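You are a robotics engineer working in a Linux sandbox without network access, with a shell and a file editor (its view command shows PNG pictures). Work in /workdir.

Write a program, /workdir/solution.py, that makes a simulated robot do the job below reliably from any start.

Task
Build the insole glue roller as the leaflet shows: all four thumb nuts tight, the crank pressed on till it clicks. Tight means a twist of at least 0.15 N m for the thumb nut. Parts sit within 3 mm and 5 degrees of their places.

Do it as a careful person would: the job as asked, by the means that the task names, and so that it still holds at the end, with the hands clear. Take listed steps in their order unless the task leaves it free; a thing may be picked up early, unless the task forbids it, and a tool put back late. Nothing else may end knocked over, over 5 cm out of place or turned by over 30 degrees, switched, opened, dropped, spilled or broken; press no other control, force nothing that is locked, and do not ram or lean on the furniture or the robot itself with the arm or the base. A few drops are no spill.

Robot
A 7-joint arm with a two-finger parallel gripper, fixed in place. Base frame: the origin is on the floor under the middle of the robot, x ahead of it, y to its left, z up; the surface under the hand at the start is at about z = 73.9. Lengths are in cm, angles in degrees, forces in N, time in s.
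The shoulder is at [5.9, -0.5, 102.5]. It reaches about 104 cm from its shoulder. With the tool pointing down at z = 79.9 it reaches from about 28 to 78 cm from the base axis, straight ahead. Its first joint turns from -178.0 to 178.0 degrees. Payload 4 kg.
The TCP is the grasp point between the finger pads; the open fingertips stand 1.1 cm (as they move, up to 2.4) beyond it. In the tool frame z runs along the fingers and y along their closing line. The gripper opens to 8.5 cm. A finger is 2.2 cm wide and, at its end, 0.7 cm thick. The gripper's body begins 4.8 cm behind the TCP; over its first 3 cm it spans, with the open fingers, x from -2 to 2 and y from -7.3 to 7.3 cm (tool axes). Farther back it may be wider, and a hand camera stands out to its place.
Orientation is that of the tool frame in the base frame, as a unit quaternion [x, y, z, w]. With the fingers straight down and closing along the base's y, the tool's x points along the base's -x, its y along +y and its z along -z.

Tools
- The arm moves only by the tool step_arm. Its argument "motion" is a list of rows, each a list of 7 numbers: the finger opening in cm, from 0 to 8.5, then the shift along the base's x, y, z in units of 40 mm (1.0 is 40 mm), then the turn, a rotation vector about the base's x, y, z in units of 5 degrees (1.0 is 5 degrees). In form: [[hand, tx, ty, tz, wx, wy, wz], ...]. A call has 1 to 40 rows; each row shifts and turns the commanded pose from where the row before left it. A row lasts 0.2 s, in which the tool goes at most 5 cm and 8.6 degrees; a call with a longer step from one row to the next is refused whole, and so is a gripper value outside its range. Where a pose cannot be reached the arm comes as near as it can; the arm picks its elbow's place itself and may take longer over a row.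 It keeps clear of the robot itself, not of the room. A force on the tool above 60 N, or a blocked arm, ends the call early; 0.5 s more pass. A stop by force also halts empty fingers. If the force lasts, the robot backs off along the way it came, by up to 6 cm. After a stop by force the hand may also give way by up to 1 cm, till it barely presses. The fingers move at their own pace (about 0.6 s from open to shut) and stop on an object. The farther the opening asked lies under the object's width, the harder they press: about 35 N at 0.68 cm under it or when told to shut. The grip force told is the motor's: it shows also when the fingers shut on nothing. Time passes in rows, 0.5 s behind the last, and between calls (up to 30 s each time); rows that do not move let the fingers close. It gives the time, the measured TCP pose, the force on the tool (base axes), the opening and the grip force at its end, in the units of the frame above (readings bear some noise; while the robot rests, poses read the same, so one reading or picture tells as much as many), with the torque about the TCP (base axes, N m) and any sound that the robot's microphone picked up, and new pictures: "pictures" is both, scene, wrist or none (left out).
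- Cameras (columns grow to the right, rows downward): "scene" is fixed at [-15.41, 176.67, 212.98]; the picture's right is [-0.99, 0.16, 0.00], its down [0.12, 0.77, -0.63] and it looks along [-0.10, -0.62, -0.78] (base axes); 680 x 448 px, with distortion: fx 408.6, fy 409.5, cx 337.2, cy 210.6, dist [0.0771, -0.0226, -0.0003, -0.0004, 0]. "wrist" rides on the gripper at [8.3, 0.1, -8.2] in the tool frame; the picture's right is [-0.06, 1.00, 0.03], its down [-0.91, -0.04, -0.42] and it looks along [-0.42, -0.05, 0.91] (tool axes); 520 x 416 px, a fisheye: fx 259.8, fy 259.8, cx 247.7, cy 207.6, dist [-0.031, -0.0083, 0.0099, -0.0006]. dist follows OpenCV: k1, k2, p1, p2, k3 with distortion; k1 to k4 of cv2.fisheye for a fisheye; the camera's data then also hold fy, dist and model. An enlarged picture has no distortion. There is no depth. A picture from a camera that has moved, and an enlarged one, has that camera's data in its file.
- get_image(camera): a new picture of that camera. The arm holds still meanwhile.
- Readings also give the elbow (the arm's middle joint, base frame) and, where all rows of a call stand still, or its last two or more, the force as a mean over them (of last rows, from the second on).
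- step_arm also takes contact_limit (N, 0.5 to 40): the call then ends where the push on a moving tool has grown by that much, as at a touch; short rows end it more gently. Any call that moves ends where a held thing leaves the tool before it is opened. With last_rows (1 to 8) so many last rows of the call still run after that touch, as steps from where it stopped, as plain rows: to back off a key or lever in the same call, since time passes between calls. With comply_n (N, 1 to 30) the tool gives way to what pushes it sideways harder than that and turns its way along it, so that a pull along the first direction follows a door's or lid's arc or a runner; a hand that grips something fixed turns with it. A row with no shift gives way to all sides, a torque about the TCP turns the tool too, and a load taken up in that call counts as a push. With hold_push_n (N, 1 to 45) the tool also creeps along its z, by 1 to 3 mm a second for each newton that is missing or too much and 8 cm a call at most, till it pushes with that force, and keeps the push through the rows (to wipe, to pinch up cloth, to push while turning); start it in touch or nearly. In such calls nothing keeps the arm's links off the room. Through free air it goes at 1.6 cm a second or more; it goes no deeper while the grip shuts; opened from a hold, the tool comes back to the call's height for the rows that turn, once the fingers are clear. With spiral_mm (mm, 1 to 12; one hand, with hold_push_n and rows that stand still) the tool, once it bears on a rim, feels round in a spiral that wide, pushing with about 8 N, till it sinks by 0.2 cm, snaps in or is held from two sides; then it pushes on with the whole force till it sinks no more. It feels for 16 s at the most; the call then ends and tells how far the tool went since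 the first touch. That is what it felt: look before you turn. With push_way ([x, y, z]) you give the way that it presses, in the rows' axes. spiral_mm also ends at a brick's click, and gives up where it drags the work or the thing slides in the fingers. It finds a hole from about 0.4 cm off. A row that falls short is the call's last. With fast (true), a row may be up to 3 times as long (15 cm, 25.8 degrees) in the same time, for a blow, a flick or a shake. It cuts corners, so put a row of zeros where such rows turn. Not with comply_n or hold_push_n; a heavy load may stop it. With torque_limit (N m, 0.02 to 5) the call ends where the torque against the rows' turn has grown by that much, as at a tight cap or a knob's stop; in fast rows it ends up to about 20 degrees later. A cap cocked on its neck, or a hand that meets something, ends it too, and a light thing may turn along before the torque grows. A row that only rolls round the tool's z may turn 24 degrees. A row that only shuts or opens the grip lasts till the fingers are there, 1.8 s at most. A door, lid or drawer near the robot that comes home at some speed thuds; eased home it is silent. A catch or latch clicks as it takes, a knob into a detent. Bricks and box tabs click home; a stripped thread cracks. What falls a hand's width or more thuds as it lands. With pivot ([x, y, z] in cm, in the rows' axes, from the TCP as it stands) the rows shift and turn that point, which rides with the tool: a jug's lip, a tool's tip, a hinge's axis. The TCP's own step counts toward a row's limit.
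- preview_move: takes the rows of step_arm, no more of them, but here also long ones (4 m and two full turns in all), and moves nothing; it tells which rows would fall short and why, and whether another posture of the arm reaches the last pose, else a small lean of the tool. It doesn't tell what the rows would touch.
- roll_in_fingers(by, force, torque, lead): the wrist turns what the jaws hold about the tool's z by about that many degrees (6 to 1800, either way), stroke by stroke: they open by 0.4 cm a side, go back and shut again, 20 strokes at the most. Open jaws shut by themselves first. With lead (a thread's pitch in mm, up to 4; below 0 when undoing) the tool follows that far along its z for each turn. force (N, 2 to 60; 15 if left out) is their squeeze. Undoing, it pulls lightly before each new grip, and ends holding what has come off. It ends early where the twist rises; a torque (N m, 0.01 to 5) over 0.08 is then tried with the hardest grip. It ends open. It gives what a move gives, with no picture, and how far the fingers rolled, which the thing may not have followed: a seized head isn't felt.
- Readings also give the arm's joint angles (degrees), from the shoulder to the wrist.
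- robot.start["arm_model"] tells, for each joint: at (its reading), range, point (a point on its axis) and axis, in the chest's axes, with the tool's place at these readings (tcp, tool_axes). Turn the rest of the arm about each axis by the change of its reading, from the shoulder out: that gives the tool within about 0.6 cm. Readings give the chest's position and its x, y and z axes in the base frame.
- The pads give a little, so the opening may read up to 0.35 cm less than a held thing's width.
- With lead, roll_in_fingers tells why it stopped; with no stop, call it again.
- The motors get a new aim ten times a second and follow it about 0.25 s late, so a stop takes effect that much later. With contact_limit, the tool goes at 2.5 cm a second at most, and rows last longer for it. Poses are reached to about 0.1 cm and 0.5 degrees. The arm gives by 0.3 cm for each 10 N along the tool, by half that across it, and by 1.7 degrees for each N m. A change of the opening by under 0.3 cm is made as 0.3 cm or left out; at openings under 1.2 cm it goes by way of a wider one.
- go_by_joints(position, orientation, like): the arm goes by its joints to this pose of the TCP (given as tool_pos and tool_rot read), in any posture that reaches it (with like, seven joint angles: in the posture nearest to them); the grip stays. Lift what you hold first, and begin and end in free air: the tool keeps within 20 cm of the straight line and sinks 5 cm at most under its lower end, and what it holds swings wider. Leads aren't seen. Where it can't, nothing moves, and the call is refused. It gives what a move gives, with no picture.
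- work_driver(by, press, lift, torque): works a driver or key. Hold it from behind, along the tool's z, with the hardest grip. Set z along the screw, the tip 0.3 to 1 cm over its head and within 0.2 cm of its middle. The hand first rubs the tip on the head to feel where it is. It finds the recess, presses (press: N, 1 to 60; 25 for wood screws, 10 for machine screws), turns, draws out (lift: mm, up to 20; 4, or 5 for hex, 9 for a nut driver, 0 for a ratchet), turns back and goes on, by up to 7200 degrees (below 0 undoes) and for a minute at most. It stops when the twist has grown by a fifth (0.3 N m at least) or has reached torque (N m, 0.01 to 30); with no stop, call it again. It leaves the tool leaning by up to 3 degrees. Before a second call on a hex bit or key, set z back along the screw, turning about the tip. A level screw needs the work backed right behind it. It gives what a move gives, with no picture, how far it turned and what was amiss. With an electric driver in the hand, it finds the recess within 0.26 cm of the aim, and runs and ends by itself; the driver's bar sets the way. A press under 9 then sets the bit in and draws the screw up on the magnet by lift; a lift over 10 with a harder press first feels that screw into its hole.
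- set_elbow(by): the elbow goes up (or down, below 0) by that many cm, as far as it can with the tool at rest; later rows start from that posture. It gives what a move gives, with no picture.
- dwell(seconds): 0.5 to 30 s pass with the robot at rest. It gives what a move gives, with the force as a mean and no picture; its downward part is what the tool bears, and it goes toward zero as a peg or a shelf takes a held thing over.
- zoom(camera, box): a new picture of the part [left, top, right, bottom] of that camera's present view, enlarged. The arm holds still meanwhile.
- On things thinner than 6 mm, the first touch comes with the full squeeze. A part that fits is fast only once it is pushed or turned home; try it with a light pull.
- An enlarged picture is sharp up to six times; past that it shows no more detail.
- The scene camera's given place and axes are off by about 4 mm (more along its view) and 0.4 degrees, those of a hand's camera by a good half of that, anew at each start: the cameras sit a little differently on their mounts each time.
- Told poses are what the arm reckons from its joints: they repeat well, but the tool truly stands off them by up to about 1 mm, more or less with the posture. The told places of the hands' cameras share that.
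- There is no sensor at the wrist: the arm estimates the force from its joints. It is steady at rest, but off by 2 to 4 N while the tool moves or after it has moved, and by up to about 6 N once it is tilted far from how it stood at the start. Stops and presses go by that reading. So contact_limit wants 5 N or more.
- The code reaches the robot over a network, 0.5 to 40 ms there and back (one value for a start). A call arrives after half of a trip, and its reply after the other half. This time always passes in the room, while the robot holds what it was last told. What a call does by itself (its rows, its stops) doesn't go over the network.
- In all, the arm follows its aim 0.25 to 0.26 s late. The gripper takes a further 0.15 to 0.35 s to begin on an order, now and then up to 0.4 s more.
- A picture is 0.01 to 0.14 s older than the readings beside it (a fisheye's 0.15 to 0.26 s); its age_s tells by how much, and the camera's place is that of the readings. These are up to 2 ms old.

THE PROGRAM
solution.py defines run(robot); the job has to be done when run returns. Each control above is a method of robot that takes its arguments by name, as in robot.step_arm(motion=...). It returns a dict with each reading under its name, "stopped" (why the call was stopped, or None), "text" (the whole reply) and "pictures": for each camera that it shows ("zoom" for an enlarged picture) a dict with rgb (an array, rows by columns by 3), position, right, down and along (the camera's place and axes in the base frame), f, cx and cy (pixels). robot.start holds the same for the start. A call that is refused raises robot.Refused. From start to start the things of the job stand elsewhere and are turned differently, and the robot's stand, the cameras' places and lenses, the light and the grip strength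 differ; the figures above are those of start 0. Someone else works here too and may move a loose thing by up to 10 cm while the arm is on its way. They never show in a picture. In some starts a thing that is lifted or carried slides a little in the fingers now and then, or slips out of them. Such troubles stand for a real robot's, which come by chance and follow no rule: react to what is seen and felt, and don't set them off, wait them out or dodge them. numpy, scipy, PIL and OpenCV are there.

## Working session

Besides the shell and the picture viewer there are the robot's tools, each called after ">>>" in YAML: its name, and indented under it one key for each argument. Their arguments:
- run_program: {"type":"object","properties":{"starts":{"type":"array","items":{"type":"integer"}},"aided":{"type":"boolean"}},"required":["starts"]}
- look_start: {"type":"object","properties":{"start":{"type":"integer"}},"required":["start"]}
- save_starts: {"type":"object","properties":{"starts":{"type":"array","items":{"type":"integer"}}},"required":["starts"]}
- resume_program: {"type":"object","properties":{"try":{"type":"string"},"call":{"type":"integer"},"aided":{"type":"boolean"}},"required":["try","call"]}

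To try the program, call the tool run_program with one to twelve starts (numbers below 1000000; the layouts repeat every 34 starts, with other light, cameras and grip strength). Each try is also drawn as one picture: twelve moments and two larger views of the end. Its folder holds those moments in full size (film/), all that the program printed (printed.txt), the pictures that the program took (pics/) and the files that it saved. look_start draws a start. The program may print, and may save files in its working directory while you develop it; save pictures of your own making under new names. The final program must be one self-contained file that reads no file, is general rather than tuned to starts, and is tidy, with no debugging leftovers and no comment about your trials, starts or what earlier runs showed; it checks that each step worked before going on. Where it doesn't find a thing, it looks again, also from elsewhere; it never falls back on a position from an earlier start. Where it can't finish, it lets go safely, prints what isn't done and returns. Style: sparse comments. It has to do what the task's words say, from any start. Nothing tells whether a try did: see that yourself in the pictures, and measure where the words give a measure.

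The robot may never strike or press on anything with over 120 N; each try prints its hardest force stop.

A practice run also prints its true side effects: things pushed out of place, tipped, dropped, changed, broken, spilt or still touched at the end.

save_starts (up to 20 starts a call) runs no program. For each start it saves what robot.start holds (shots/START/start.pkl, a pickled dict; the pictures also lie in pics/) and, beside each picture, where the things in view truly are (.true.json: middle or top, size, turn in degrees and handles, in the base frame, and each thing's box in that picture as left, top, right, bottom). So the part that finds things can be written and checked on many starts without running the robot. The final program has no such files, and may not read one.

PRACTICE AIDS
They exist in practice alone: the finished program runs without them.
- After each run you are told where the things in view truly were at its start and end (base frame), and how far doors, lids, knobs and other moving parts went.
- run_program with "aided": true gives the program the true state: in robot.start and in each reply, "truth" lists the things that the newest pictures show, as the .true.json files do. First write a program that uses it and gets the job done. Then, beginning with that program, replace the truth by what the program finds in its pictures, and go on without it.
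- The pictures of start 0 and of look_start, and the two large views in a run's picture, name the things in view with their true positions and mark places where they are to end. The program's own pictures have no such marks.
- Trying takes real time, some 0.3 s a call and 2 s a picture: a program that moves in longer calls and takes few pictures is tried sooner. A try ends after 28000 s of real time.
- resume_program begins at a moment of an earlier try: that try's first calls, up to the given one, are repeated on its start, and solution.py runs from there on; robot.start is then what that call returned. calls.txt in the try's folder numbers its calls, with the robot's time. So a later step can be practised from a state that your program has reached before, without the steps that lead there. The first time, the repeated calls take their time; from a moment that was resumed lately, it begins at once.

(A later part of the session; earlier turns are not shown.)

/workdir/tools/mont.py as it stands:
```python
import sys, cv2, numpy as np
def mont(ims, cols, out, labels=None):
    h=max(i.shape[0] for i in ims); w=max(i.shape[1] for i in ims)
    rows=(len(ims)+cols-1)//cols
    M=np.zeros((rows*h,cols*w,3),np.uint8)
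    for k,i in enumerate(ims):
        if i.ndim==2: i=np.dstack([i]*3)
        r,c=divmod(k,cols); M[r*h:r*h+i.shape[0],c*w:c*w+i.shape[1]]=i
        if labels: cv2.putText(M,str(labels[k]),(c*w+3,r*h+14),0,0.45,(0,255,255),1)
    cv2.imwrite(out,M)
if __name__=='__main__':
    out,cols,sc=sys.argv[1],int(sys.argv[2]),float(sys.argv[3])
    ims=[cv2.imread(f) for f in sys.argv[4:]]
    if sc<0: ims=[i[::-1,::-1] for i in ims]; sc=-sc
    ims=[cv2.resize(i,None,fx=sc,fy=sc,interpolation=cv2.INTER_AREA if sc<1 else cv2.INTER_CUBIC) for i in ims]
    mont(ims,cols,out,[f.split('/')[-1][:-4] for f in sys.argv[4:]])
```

View /workdir/tmp/a.png

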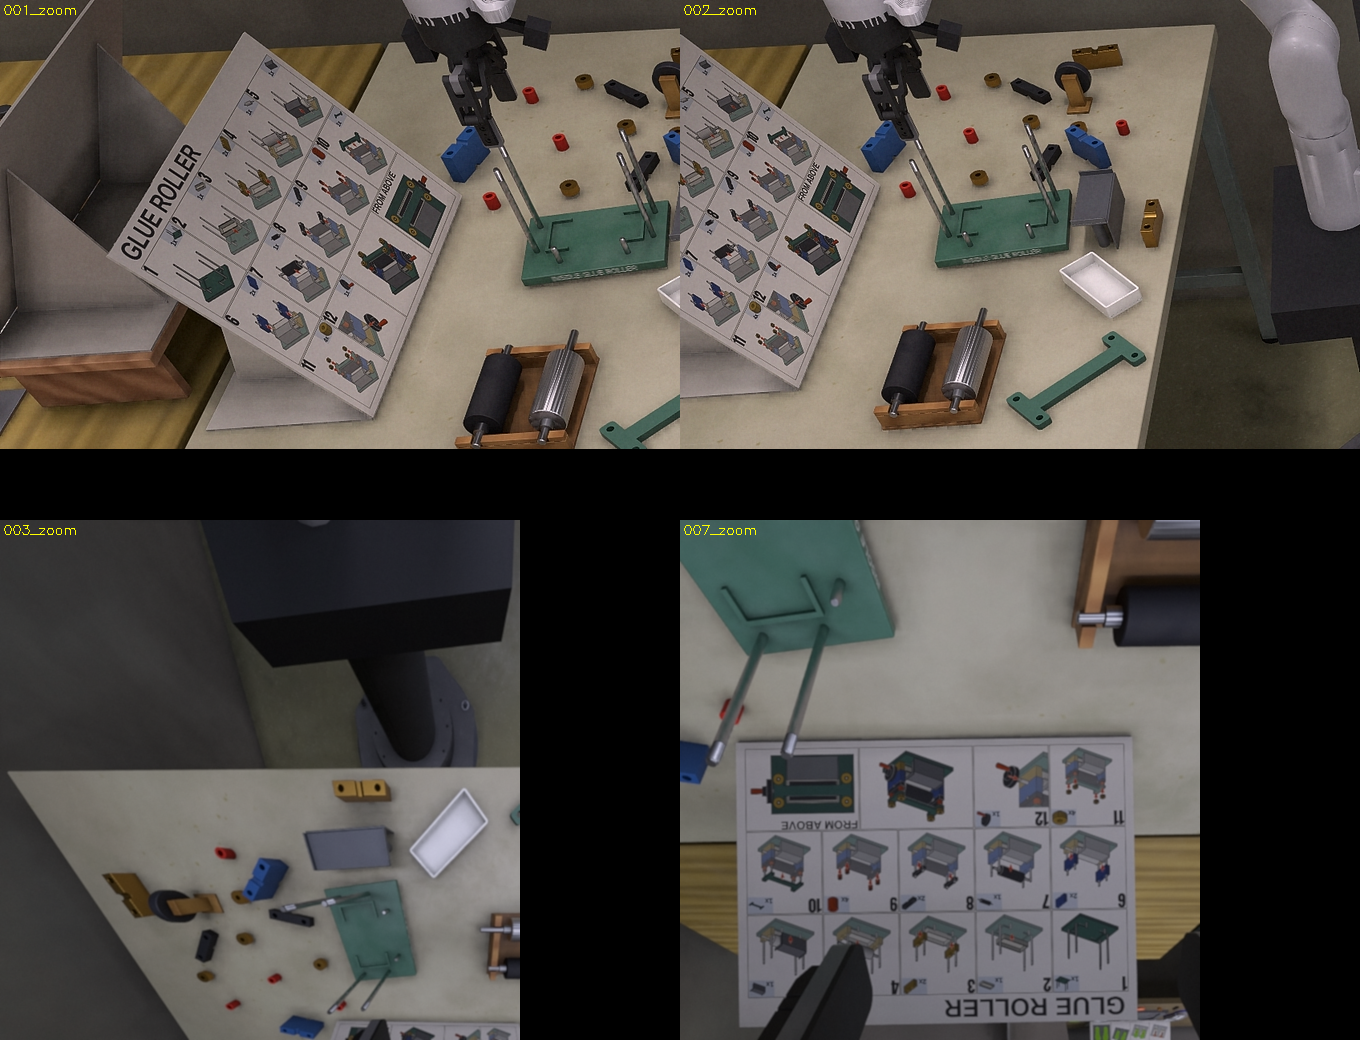

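```bash
cd /workdir; cat > tools/lib0.py <<'E'
import numpy as np, cv2
from scipy.spatial.transform import Rotation as Rot
def project(pic,P):
    P=np.atleast_2d(P)-pic['position']
    x,y,z=P@pic['right'],P@pic['down'],P@pic['along']
    fy=pic.get('fy',pic['f']); m=pic.get('model')
    if m=='fisheye':
        r=np.hypot(x,y)+1e-12; t=np.arctan2(r,z); k=pic['dist']
        td=t*(1+k[0]*t**2+k[1]*t**4+k[2]*t**6+k[3]*t**8)
        a,b=x/r*td,y/r*td
    else:
        a,b=x/z,y/z
        if m=='radial':
            k=pic['dist']; r2=a*a+b*b; s=1+k[0]*r2+k[1]*r2*r2+k[4]*r2**3
            a,b=a*s+2*k[2]*a*b+k[3]*(r2+2*a*a), b*s+k[2]*(r2+2*b*b)+2*k[3]*a*b
    return np.c_[pic['f']*a+pic['cx'],fy*b+pic['cy']]
class Arm:
    def __init__(s,robot):
        s.r=robot; s.last=robot.start; s.p=np.array(s.last['tool_pos'],float); s.R=Rot.from_quat(s.last['tool_rot']).as_matrix(); s.g=8.5
        w=robot.start['pictures'].get('wrist') or robot.get_image(camera='wrist')['pictures']['wrist']
        s.w=w; s.cp=s.R.T@(w['position']-s.p); s.cR=s.R.T@np.c_[w['right'],w['down'],w['along']]
    def go(s,p=None,R=None,g=None,v=4,**kw):
        p=s.p if p is None else np.array(p,float); R=s.R if R is None else R; s.g=s.g if g is None else g
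        d=p-s.p; w=np.degrees(Rot.from_matrix(R@s.R.T).as_rotvec())
        n=int(max(1,np.ceil(np.linalg.norm(d)/v),np.ceil(np.linalg.norm(w)/8)))
        rows=[[s.g,*(d/4/n),*(w/5/n)]]*n
        for i in range(0,n,40): s.last=s.r.step_arm(motion=rows[i:i+40],**kw)
        s.p=p; s.R=R
        if s.last['stopped']: print(s.last['stopped']); s.p=np.array(s.last['tool_pos'],float); s.R=Rot.from_quat(s.last['tool_rot']).as_matrix()
        return s.last
    def cam(s):
        p=np.array(s.last['tool_pos']); R=Rot.from_quat(s.last['tool_rot']).as_matrix()
        c=dict(s.w); A=R@s.cR; c.update(position=p+R@s.cp,right=A[:,0],down=A[:,1],along=A[:,2]); return c
    def zoom(s,P,rad):
        c=s.cam(); u,v=project(c,np.array(P,float))[0]; h=c['f']*rad/np.linalg.norm(np.array(P)-c['position'])
        return s.r.zoom(camera='wrist',box=[int(max(0,u-h)),int(max(0,v-h)),int(min(520,u+h)),int(min(416,v+h))])
def down(yaw=0,tilt=0):
    return Rot.from_euler('z',yaw,degrees=True).as_matrix()@Rot.from_euler('y',-tilt,degrees=True).as_matrix()@np.diag([-1.,1,-1])
E
cat > solution.py <<'E'
import sys; sys.path.insert(0,'/workdir/tools')
from lib0 import *
def run(robot):
    a=Arm(robot)
    r=a.go([68,5,104],down(0,35),pictures='wrist'); print(r['text'])
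    for y in range(90,330,80):
        for x in range(80,400,80):
            robot.zoom(camera='wrist',box=[x,y,x+87,y+87])
E
```

```text
(no output)
```

>>> run_program:
  starts: [0]

```text
start 0: the program ran to its end; ended at 2 s after 13 calls; force stops 0; side effects: none; picture: runs/005_start0/film.png
truly, at the start (base frame, cm): glue roller base middle [56.6, -3.3, 81.7], turned -176.0 degrees; glue trough middle [40.8, 12.4, 75.0], turned -51.0 degrees; bottom bearing middle [34.2, 0.0, 75.5], turned 177.0 degrees; bottom bearing middle [46.5, -46.6, 75.5], turned 95.0 degrees; ribbed roller middle [56.7, 27.4, 76.9], turned 176.0 degrees; feed plate middle [42.0, -2.6, 76.9], turned -90.0 degrees; middle bearing middle [77.7, -25.2, 76.1], turned -19.0 degrees; middle bearing middle [45.4, -19.9, 76.1], turned 43.0 degrees; rubber roller middle [64.5, 28.0, 76.9], turned -4.0 degrees; bearing cover middle [57.0, -39.4, 74.7], turned -131.0 degrees; bearing cover middle [52.3, -19.0, 74.7], turned -16.0 degrees; buffer sleeve middle [65.1, -27.8, 74.9], turned 56.0 degrees; buffer sleeve middle [72.8, -14.9, 74.9], turned 66.0 degrees; buffer sleeve middle [40.8, -26.3, 74.9], turned -174.0 degrees; buffer sleeve middle [71.5, -40.9, 74.9], turned 152.0 degrees; top bridge middle [42.5, 31.1, 74.4], turned -139.0 degrees
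truly, at the end (base frame, cm): glue roller base middle [56.6, -3.3, 81.7], turned -176.0 degrees; glue trough middle [40.8, 12.4, 75.0], turned -51.0 degrees; bottom bearing middle [34.2, 0.0, 75.5], turned 177.0 degrees; bottom bearing middle [46.5, -46.6, 75.5], turned 95.0 degrees; ribbed roller middle [56.7, 27.4, 76.9], turned 176.0 degrees; feed plate middle [42.0, -2.6, 76.9], turned -90.0 degrees; middle bearing middle [77.7, -25.2, 76.1], turned -19.0 degrees; middle bearing middle [45.4, -19.9, 76.1], turned 43.0 degrees; rubber roller middle [64.5, 28.0, 76.9], turned -4.0 degrees; bearing cover middle [57.0, -39.4, 74.7], turned -131.0 degrees; bearing cover middle [52.3, -19.0, 74.7], turned -16.0 degrees; buffer sleeve middle [65.1, -27.8, 74.9], turned 56.0 degrees; buffer sleeve middle [72.8, -14.9, 74.9], turned 66.0 degrees; buffer sleeve middle [71.5, -40.9, 74.9], turned 152.0 degrees; top bridge middle [42.5, 31.1, 74.4], turned -139.0 degrees; thumb nut middle [62.2, -16.4, 74.6], turned 90.0 degrees
time_s: 1.5
tool_pos: [68.0, 5.01, 104.02]
tool_rot: [-0.002, 0.954, 0.001, 0.298]
force: [-1.4, 1.5, -2.3]
torque: [-0.01, -0.27, -0.04]
opening: 8.53
gripper_force: 0.1
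joint angles: [-19.1, 26.6, -38.0, 89.7, 36.9, 38.6, 146.0]
elbow: [23.3, -6.7, 140.29]
joints allow a turn about the tool's z of: [360.0, -50.0]
chest position: [-0.01, 0.0, 102.49]
chest axes: [[1.0, 0.0, 0.0], [0.0, 1.0, 0.0], [0.0, 0.0, 1.0]]
```

```bash
cd /workdir; cat > tools/dev.py <<'E'
import json, cv2, numpy as np, glob, sys
sys.path.insert(0,'/workdir/tools')
from mont import mont
from lib0 import project
def load(f):
    f=f.replace('.png','').replace('.json','')
    d=json.load(open(f+'.json'))
    for k in ('position','right','down','along'): d[k]=np.array(d[k])
    d['rgb']=cv2.imread(f+'.png')[:,:,::-1].copy(); return d
E
python3 -c "
import sys; sys.path.insert(0,'tools')
from dev import *
ps=[load(f) for f in sorted(glob.glob('runs/005_start0/pics/*zoom.png'))]
F=1400;W,H=1900,1400;M=np.zeros((H,W,3),np.uint8)
for p in ps:
    s=F/p['f']; A=np.array([[s,0,1000-s*p['cx']],[0,s,700-s*p['cy']]])
    w=cv2.warpAffine(p['rgb'],A,(W,H)); m=cv2.warpAffine(np.ones(p['rgb'].shape[:2],np.uint8)*255,A,(W,H))==255
    M[m]=w[m]
cv2.imwrite('tmp/a.png',np.clip(M[::-1,::-1,::-1]*1.4,0,255).astype(np.uint8))
"
```

```text
(no output)
```

View /workdir/tmp/a.png

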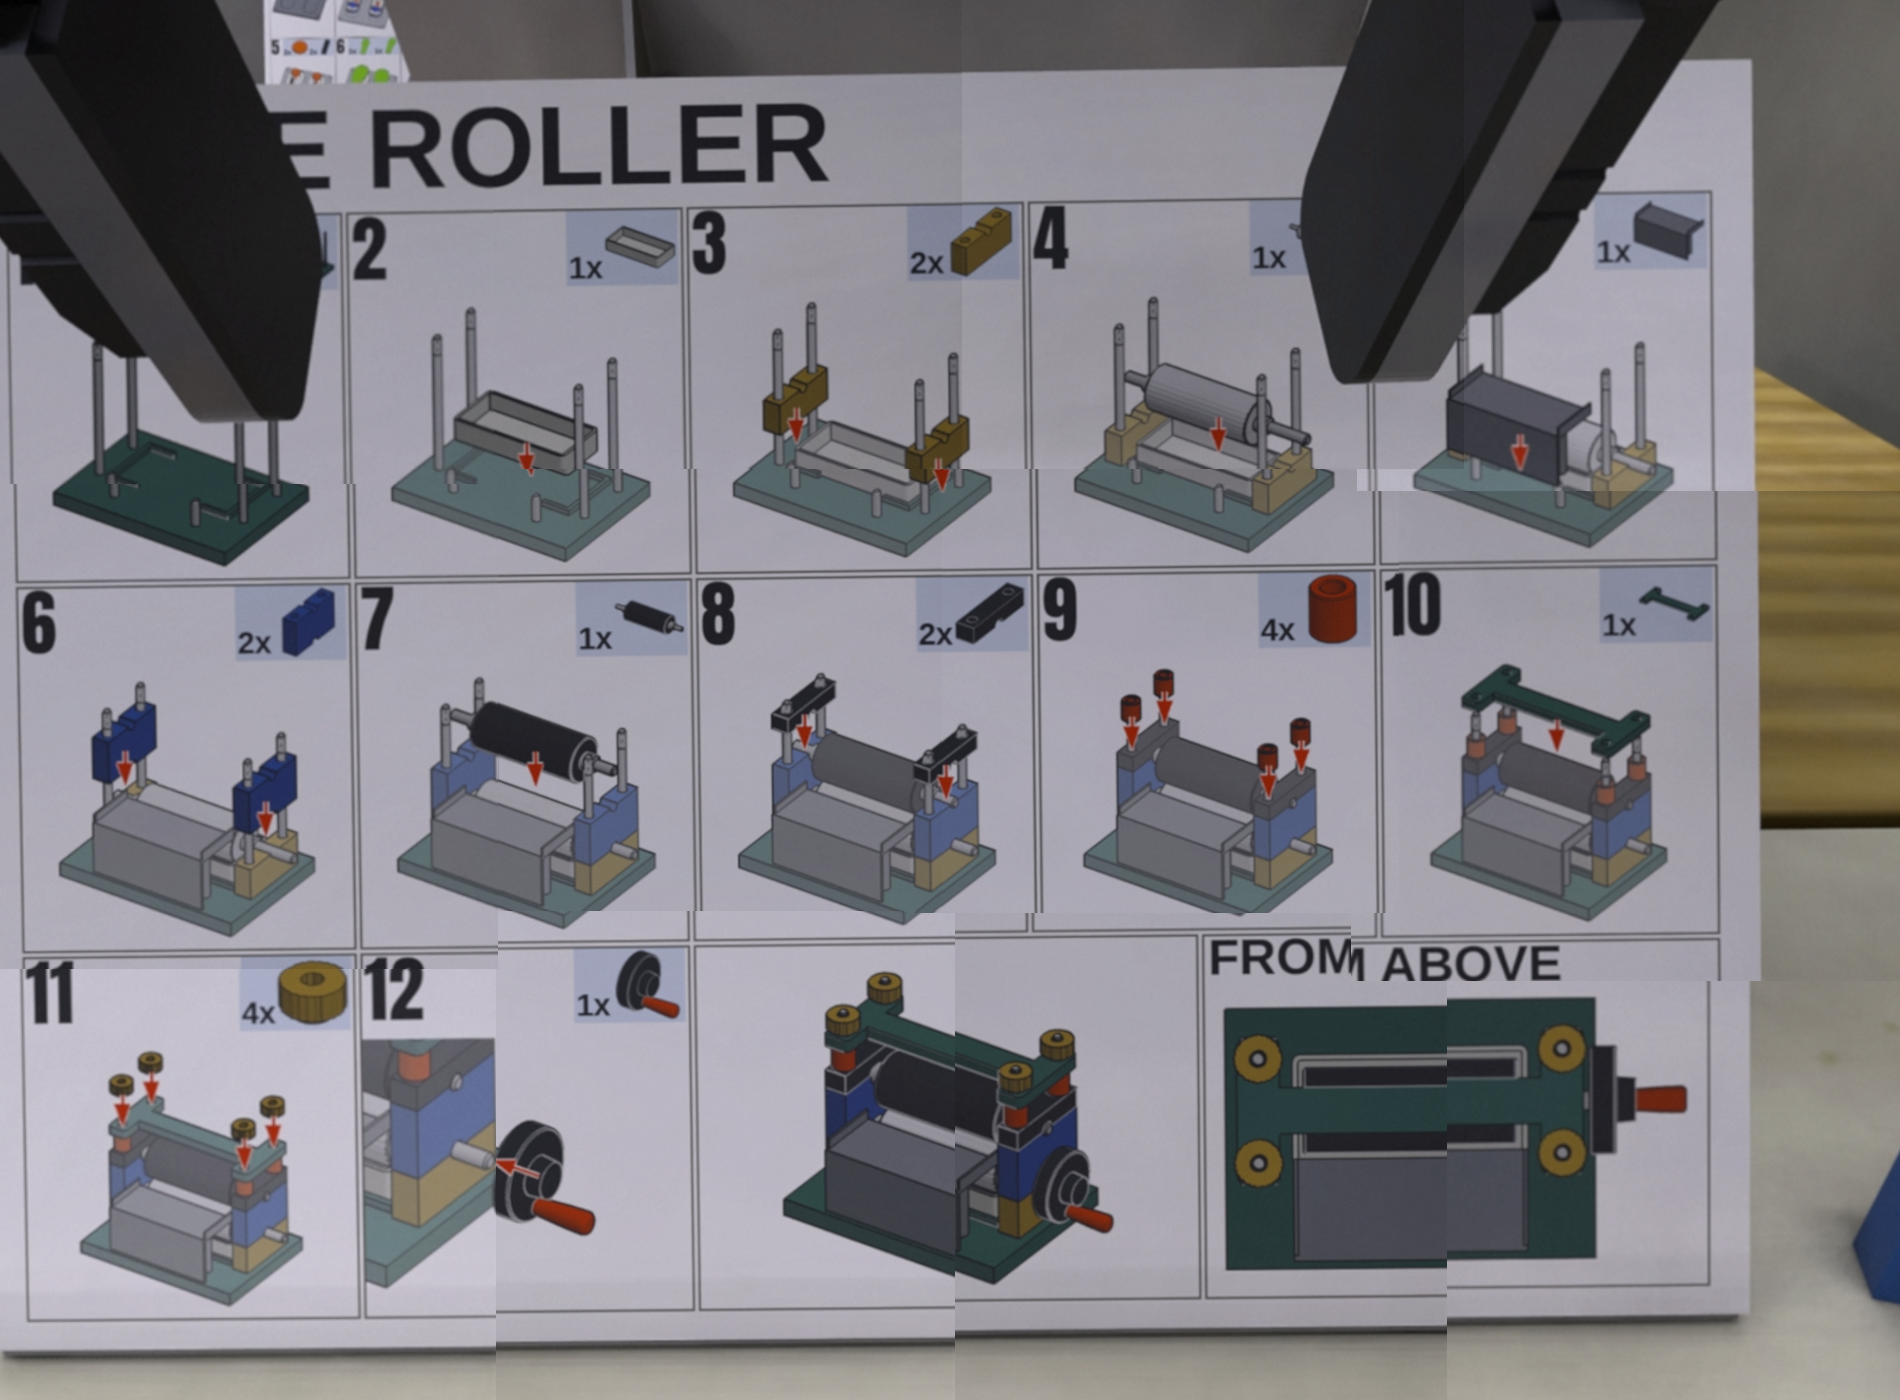

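```bash
cd /workdir; cat > tools/lay.py <<'E'
import json,pickle,numpy as np,cv2,sys
sys.path.insert(0,'tools')
from mont import mont
from collections import Counter
col={'thumb nut':(0,200,200), 'bottom bearing':(0,140,220), 'bearing cover':(0,0,0), 'rubber roller':(50,50,50), 'top bridge':(0,160,0), 'feed plate':(130,110,110), 'middle bearing':(220,60,0), 'buffer sleeve':(0,0,255), 'glue roller base':(0,100,0), 'glue trough':(200,0,200), 'ribbed roller':(160,160,160)}
ims=[];sz=Counter()
for i in range(36):
    s=pickle.load(open(f'shots/{i}/start.pkl','rb'))
    th={}
    for n in ['scene','wrist']:
        for t in json.load(open(f'shots/{i}/pics/000_{n}.true.json'))['things']: th[(t['name'],tuple(t['centre']))]=t
    im=np.full((250,330,3),255,np.uint8); S=2
    px=lambda x,y:(int(180-y*S),int(200-x*S))
    for r in (28,78): cv2.circle(im,px(0,0),r*S,(220,220,220),1)
    cv2.circle(im,px(*s['tool_pos'][:2]),3,(255,0,255),1)
    rs=[]
    for t in th.values():
        sz[(t['name'],tuple(t['size']),t['tilt'],round(t['foot_top_z'][1]-t['foot_top_z'][0]))]+=1
        a=np.radians(t['yaw']); w,h=t['size'][:2]
        if 'roller' in t['name'] and 'base' not in t['name']: h=t['size'][2]
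        R=np.array([[np.cos(a),-np.sin(a)],[np.sin(a),np.cos(a)]])
        P=np.array([[1,1],[1,-1],[-1,-1],[-1,1]])*[w/2,h/2]@R.T+t['centre'][:2]
        cv2.polylines(im,[np.array([px(*p) for p in P])],True,col[t['name']],1)
        if 'base' in t['name']:
            cv2.line(im,px(*t['centre'][:2]),px(*(R@[13,0]+t['centre'][:2])),(0,0,255),1)
        rs.append(np.hypot(*t['centre'][:2]))
    ims.append(im); print(i,round(min(rs)),round(max(rs)),end=' | ')
mont(ims,6,'tmp/a.png',list(range(36)))
print()
for k,v in sorted(sz.items()): print(k,v)
E
python3 tools/lay.py
```

```text
0 34 82 | 1 44 83 | 2 39 76 | 3 40 81 | 4 39 81 | 5 39 81 | 6 39 83 | 7 29 77 | 8 34 79 | 9 39 83 | 10 44 81 | 11 36 73 | 12 33 73 | 13 43 81 | 14 44 86 | 15 40 70 | 16 32 71 | 17 45 86 | 18 32 76 | 19 38 86 | 20 42 90 | 21 51 85 | 22 34 71 | 23 48 87 | 24 35 71 | 25 33 80 | 26 40 72 | 27 32 68 | 28 34 74 | 29 44 77 | 30 41 76 | 31 32 76 | 32 44 91 | 33 39 73 | 34 34 82 | 35 44 83 | 
('bearing cover', (1.8, 7.6, 1.6), 0, 2) 71
('bottom bearing', (1.8, 7.6, 3.2), 0, 3) 72
('buffer sleeve', (1.8, 1.8, 2.0), 0, 2) 128
('feed plate', (12.0, 5.3, 6.1), 0, 6) 36
('glue roller base', (19.0, 13.5, 15.6), 0, 16) 36
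('glue trough', (12.1, 5.8, 2.2), 0, 2) 36
('middle bearing', (1.8, 7.6, 4.4), 0, 4) 70
('ribbed roller', (4.4, 4.4, 19.9), 90, 5) 36
('rubber roller', (4.4, 4.4, 17.8), 90, 5) 36
('thumb nut', (2.5, 2.5, 1.5), 0, 2) 19
('top bridge', (17.8, 7.6, 1.0), 0, 1) 36
```

View /workdir/tmp/a.png

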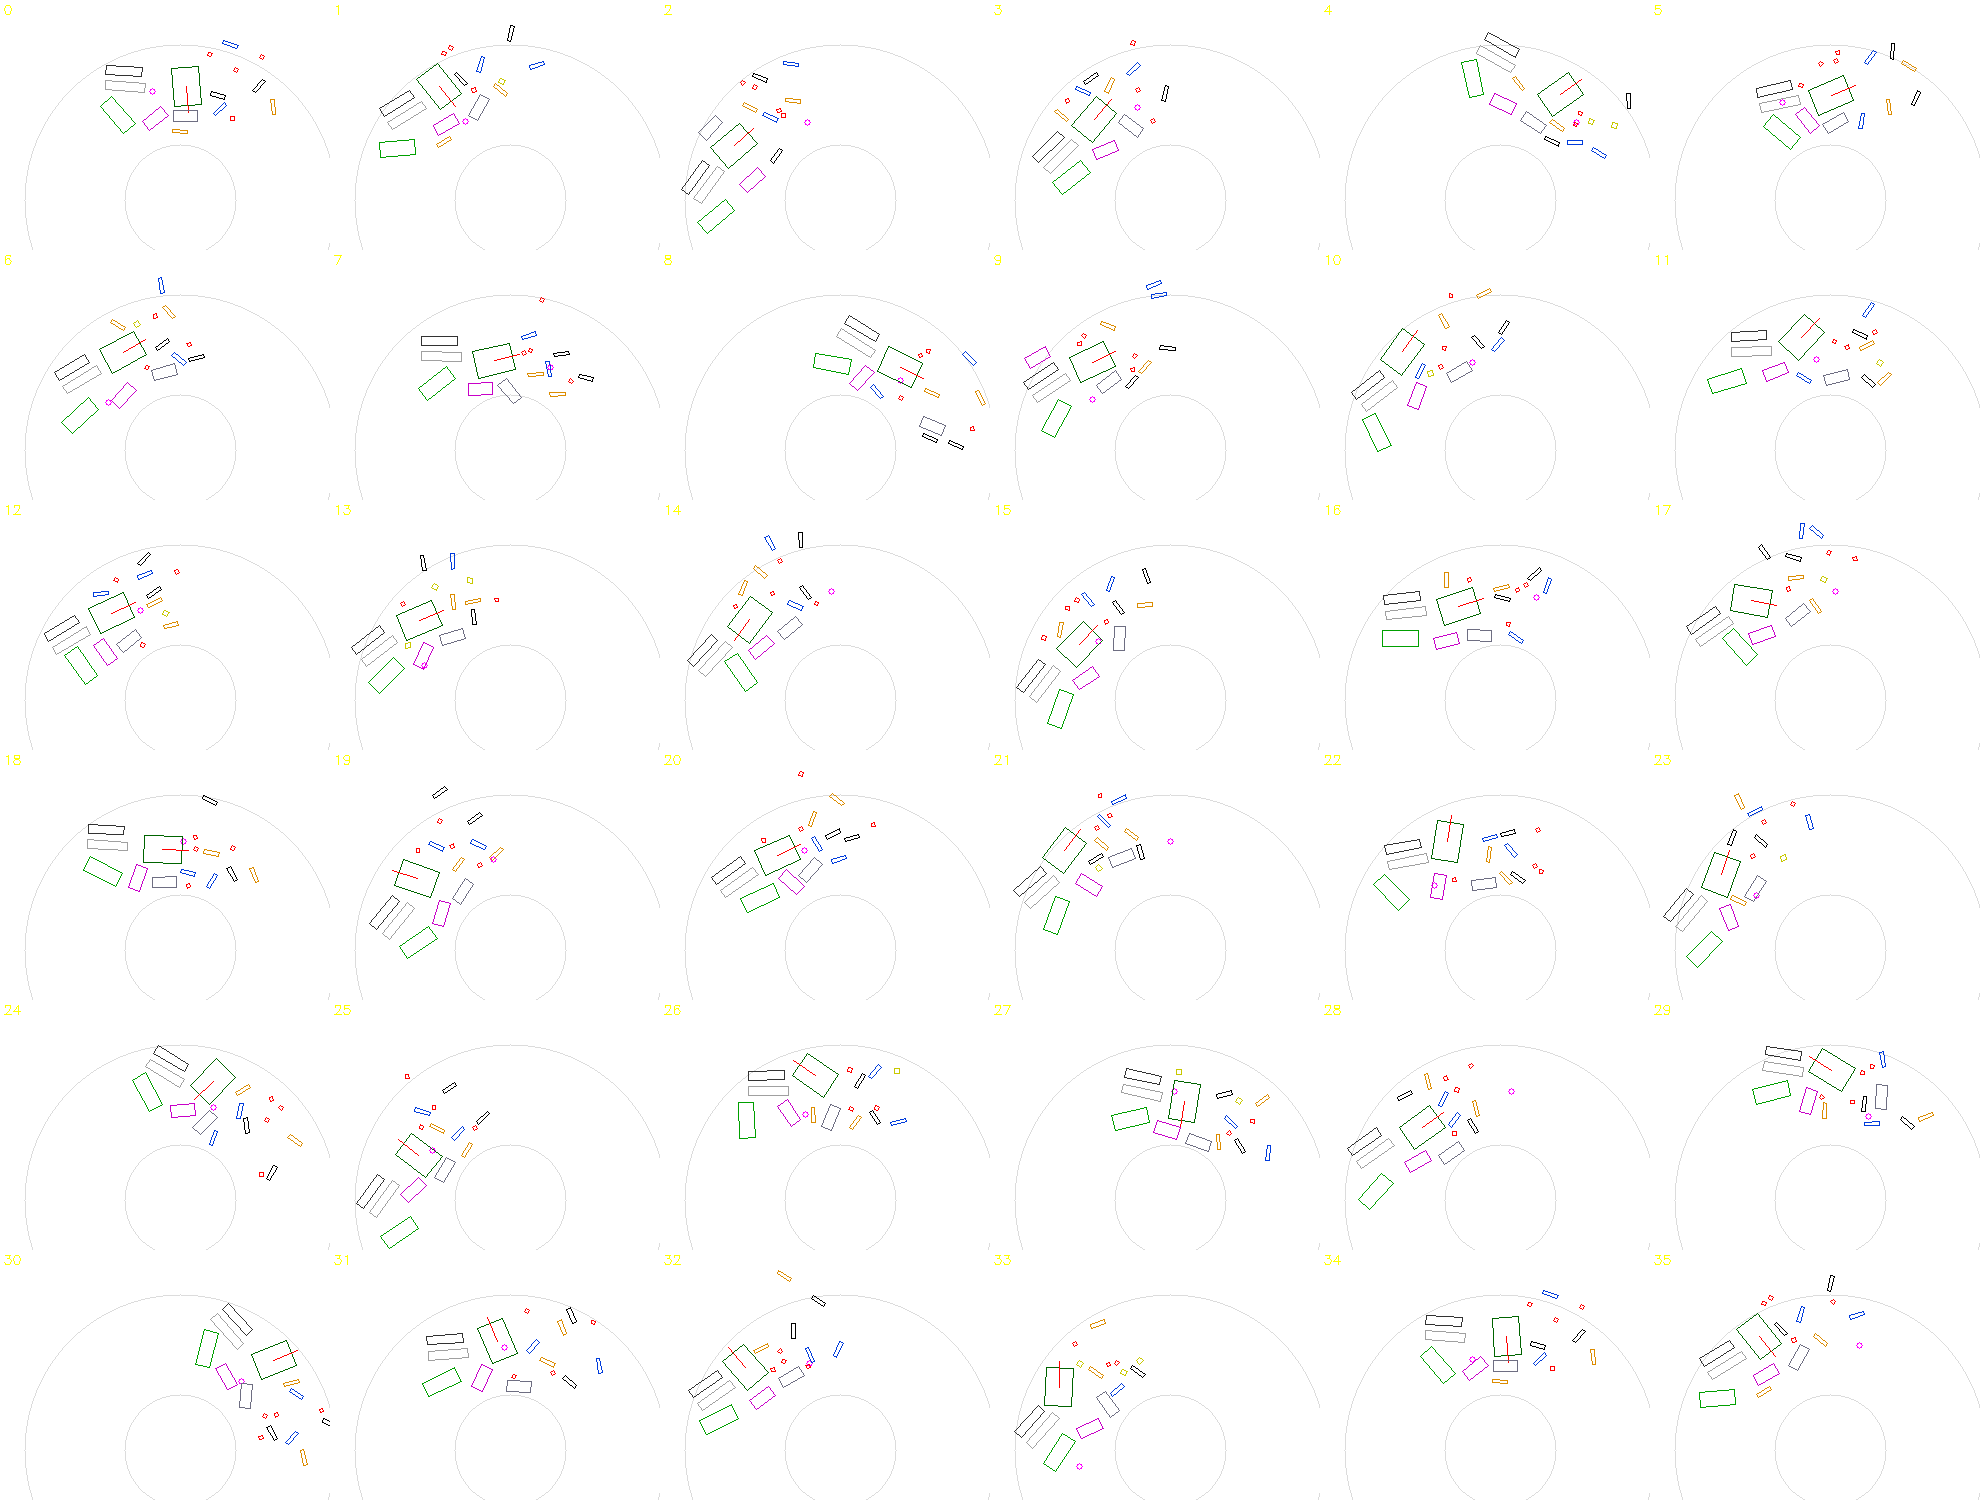

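```bash
cd /workdir; cat > solution.py <<'E'
import sys; sys.path.insert(0,'/workdir/tools')
from lib0 import *
def run(robot):
    a=Arm(robot)
    n=[0]
    def campos(c,yaw,tilt=0):
        R=down(yaw,tilt); a.go(np.array(c,float)-R@a.cp,R); a.last=robot.dwell(seconds=0.5)
    def z(name,P,rad):
        a.zoom(P,rad); n[0]+=1; print(n[0],name,end='; ')
    campos([56.6,-3.3,108],0); z('base',[56.6,-3.3,78],13); z('post',[64,-0.5,89],5);z('post',[49,-3,89],5); z('b1',[51,-3.3,75],7); z('b2',[62,-3.3,75],7); z('feed',[42,-2.6,77],7)
    campos([42,-2.6,108],0); z('feedtop',[42,-2.6,79],7); z('bb',[34.2,0,76],5); z('base',[56.6,-3.3,81],13);z('post',[49,-3,88],4)
    campos([40.8,12.4,102],0); z('trough',[40.8,12.4,75],7.5); z('feedside',[42,-2.6,77],6)
    campos([42.5,31.1,100],0); z('bridge',[42.5,31.1,74.5],10); z('rollers',[60,27.5,77],11)
    campos([60,27.5,102],0); z('rollers',[60,27.5,77],12); z('rollers',[60,20,77],7); z('rollers',[60,35,77],7)
    campos([57,27.5,102],-90,25); z('base',[56.6,-3.3,81],13); z('base',[51,0,77],6);z('base',[62,0,77],6); z('feed',[42,-2.6,77],6)
    campos([50,-20,110],-60,0); z('crank',[47,-35,78],7); z('mb',[45.4,-19.9,77],5)
    campos([52.3,-22,95],-60,0); z('cover',[52.3,-19,75],5); z('nut',[62.2,-16.4,75],3); z('sleeve',[65.1,-27.8,75],3); z('crank',[47,-35,78],7); z('mb',[45.4,-19.9,77],5)
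    campos([47,-35,102],-60,0); z('crank',[47,-35,78],7); z('bb',[46.5,-46.6,76],5)
    campos([33,-33,100],0,10); z('crank',[47,-35,78],7)
    campos([45,-52,98],60,10); z('crank',[47,-35,78],7)
    campos([62,-38,102],0,0); z('crank',[47,-35,78],7); z('cover',[57,-39.4,75],5)
    r=robot.get_image(camera='wrist')
    for g in (6,4,2,0):
        a.go(g=g,pictures='wrist')
E
```

```text
(no output)
```

>>> run_program:
  starts: [0]

```text
start 0: the program ran to its end; ended at 44 s after 63 calls; force stops 0; side effects: none; picture: runs/006_start0/film.png
truly, at the start (base frame, cm): glue roller base middle [56.6, -3.3, 81.7], turned -176.0 degrees; glue trough middle [40.8, 12.4, 75.0], turned -51.0 degrees; bottom bearing middle [34.2, 0.0, 75.5], turned 177.0 degrees; bottom bearing middle [46.5, -46.6, 75.5], turned 95.0 degrees; ribbed roller middle [56.7, 27.4, 76.9], turned 176.0 degrees; feed plate middle [42.0, -2.6, 76.9], turned -90.0 degrees; middle bearing middle [77.7, -25.2, 76.1], turned -19.0 degrees; middle bearing middle [45.4, -19.9, 76.1], turned 43.0 degrees; rubber roller middle [64.5, 28.0, 76.9], turned -4.0 degrees; bearing cover middle [57.0, -39.4, 74.7], turned -131.0 degrees; bearing cover middle [52.3, -19.0, 74.7], turned -16.0 degrees; buffer sleeve middle [65.1, -27.8, 74.9], turned 56.0 degrees; buffer sleeve middle [72.8, -14.9, 74.9], turned 66.0 degrees; buffer sleeve middle [40.8, -26.3, 74.9], turned -174.0 degrees; buffer sleeve middle [71.5, -40.9, 74.9], turned 152.0 degrees; top bridge middle [42.5, 31.1, 74.4], turned -139.0 degrees
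truly, at the end (base frame, cm): glue roller base middle [56.6, -3.3, 81.7], turned -176.0 degrees; glue trough middle [40.8, 12.4, 75.0], turned -51.0 degrees; bottom bearing middle [34.2, 0.0, 75.5], turned 177.0 degrees; bottom bearing middle [46.5, -46.6, 75.5], turned 95.0 degrees; ribbed roller middle [56.7, 27.4, 76.9], turned 176.0 degrees; feed plate middle [42.0, -2.6, 76.9], turned -90.0 degrees; middle bearing middle [77.7, -25.2, 76.1], turned -19.0 degrees; middle bearing middle [45.4, -19.9, 76.1], turned 43.0 degrees; rubber roller middle [64.5, 28.0, 76.9], turned -4.0 degrees; bearing cover middle [57.0, -39.4, 74.7], turned -131.0 degrees; bearing cover middle [52.3, -19.0, 74.7], turned -16.0 degrees; buffer sleeve middle [65.1, -27.8, 74.9], turned 56.0 degrees; buffer sleeve middle [72.8, -14.9, 74.9], turned 66.0 degrees; buffer sleeve middle [40.8, -26.3, 74.9], turned -174.0 degrees; top bridge middle [42.5, 31.1, 74.4], turned -139.0 degrees; thumb nut middle [62.2, -16.4, 74.6], turned 90.0 degrees
1 base; 2 post; 3 post; 4 b1; 5 b2; 6 feed; 7 feedtop; 8 bb; 9 base; 10 post; 11 trough; 12 feedside; 13 bridge; 14 rollers; 15 rollers; 16 rollers; 17 rollers; 18 base; 19 base; 20 base; 21 feed; 22 crank; 23 mb; 24 cover; 25 nut; 26 sleeve; 27 crank; 28 mb; 29 crank; 30 bb; 31 crank; 32 crank; 33 crank; 34 cover;
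```

```bash
cd /workdir; P=runs/006_start0/pics; python3 tools/mont.py tmp/a.png 4 0.9 $P/0{01,02,04,05,07,08,11,12,13,15,18,21}_zoom.png;  python3 tools/mont.py tmp/b.png 4 0.9 $P/0{16,22,23,24,25,26,27,29,31,32,33}_zoom.png $P/038_wrist.png
```

```text
[ WARN:0@0.008] global loadsave.cpp:275 findDecoder imread_('runs/006_start0/pics/001_zoom.png'): can't open/read file: check file path/integrity
[ WARN:0@0.008] global loadsave.cpp:275 findDecoder imread_('runs/006_start0/pics/002_zoom.png'): can't open/read file: check file path/integrity
[ WARN:0@0.036] global loadsave.cpp:275 findDecoder imread_('runs/006_start0/pics/011_zoom.png'): can't open/read file: check file path/integrity
[ WARN:0@0.064] global loadsave.cpp:275 findDecoder imread_('runs/006_start0/pics/021_zoom.png'): can't open/read file: check file path/integrity
Traceback (most recent call last):
  File "/workdir/tools/mont.py", line 15, in <module>
    ims=[cv2.resize(i,None,fx=sc,fy=sc,interpolation=cv2.INTER_AREA if sc<1 else cv2.INTER_CUBIC) for i in ims]
         ~~~~~~~~~~^^^^^^^^^^^^^^^^^^^^^^^^^^^^^^^^^^^^^^^^^^^^^^^^^^^^^^^^^^^^^^^^^^^^^^^^^^^^^^
cv2.error: OpenCV(4.12.0) /io/opencv/modules/imgproc/src/resize.cpp:4208: error: (-215:Assertion failed) !ssize.empty() in function 'resize'

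[ WARN:0@0.009] global loadsave.cpp:275 findDecoder imread_('runs/006_start0/pics/016_zoom.png'): can't open/read file: check file path/integrity
[ WARN:0@0.009] global loadsave.cpp:275 findDecoder imread_('runs/006_start0/pics/022_zoom.png'): can't open/read file: check file path/integrity
[ WARN:0@0.031] global loadsave.cpp:275 findDecoder imread_('runs/006_start0/pics/025_zoom.png'): can't open/read file: check file path/integrity
[ WARN:0@0.031] global loadsave.cpp:275 findDecoder imread_('runs/006_start0/pics/026_zoom.png'): can't open/read file: check file path/integrity
[ WARN:0@0.051] global loadsave.cpp:275 findDecoder imread_('runs/006_start0/pics/031_zoom.png'): can't open/read file: check file path/integrity
[ WARN:0@0.051] global loadsave.cpp:275 findDecoder imread_('runs/006_start0/pics/032_zoom.png'): can't open/read file: check file path/integrity
[ WARN:0@0.059] global loadsave.cpp:275 findDecoder imread_('runs/006_start0/pics/038_wrist.png'): can't open/read file: check file path/integrity
Traceback (most recent call last):
  File "/workdir/tools/mont.py", line 15, in <module>
    ims=[cv2.resize(i,None,fx=sc,fy=sc,interpolation=cv2.INTER_AREA if sc<1 else cv2.INTER_CUBIC) for i in ims]
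         ~~~~~~~~~~^^^^^^^^^^^^^^^^^^^^^^^^^^^^^^^^^^^^^^^^^^^^^^^^^^^^^^^^^^^^^^^^^^^^^^^^^^^^^^
cv2.error: OpenCV(4.12.0) /io/opencv/modules/imgproc/src/resize.cpp:4208: error: (-215:Assertion failed) !ssize.empty() in function 'resize'
```

View /workdir/tmp/a.png

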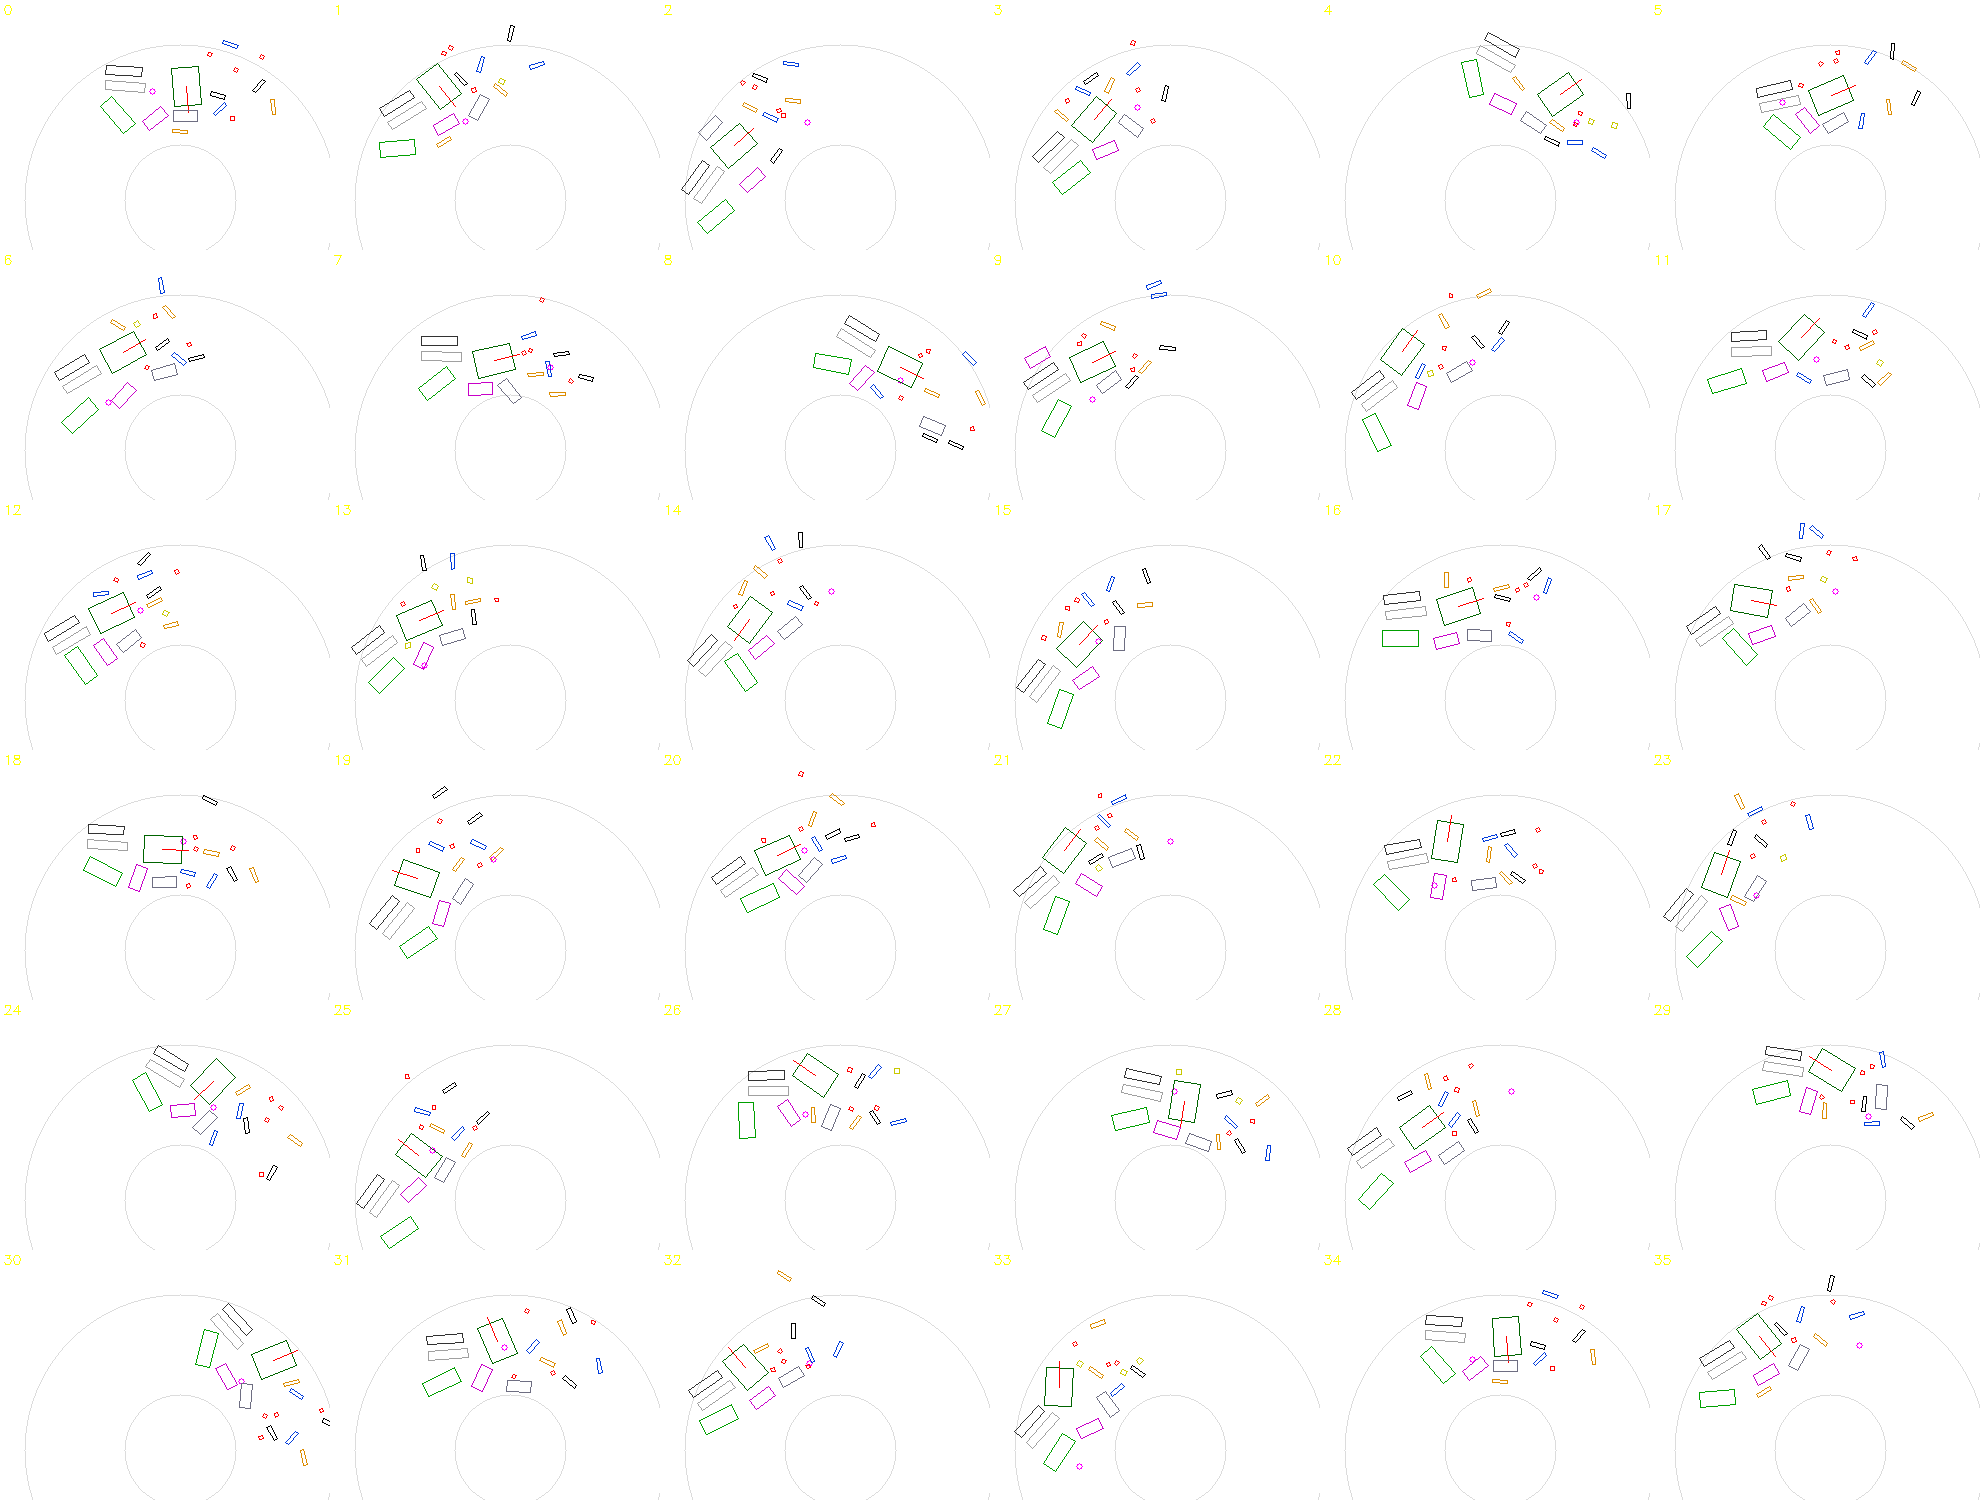

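View /workdir/tmp/b.png

```text
The path /workdir/tmp/b.png does not exist. Please provide a valid path.
```

```bash
cd /workdir; rm tmp/a.png; F=(x $(ls runs/006_start0/pics/*zoom.png)); L=""; for i in 1 2 4 5 7 8 11 12 13 15 18 21; do L="$L ${F[$i]}"; done; python3 tools/mont.py tmp/a.png 4 0.9 $L; L=""; for i in 16 22 23 24 25 26 27 29 31 32 33; do L="$L ${F[$i]}"; done; python3 tools/mont.py tmp/b.png 4 0.9 $L runs/006_start0/pics/062_wrist.png
```

```text
[ WARN:0@0.085] global loadsave.cpp:275 findDecoder imread_('runs/006_start0/pics/062_wrist.png'): can't open/read file: check file path/integrity
Traceback (most recent call last):
  File "/workdir/tools/mont.py", line 15, in <module>
    ims=[cv2.resize(i,None,fx=sc,fy=sc,interpolation=cv2.INTER_AREA if sc<1 else cv2.INTER_CUBIC) for i in ims]
         ~~~~~~~~~~^^^^^^^^^^^^^^^^^^^^^^^^^^^^^^^^^^^^^^^^^^^^^^^^^^^^^^^^^^^^^^^^^^^^^^^^^^^^^^
cv2.error: OpenCV(4.12.0) /io/opencv/modules/imgproc/src/resize.cpp:4208: error: (-215:Assertion failed) !ssize.empty() in function 'resize'
```

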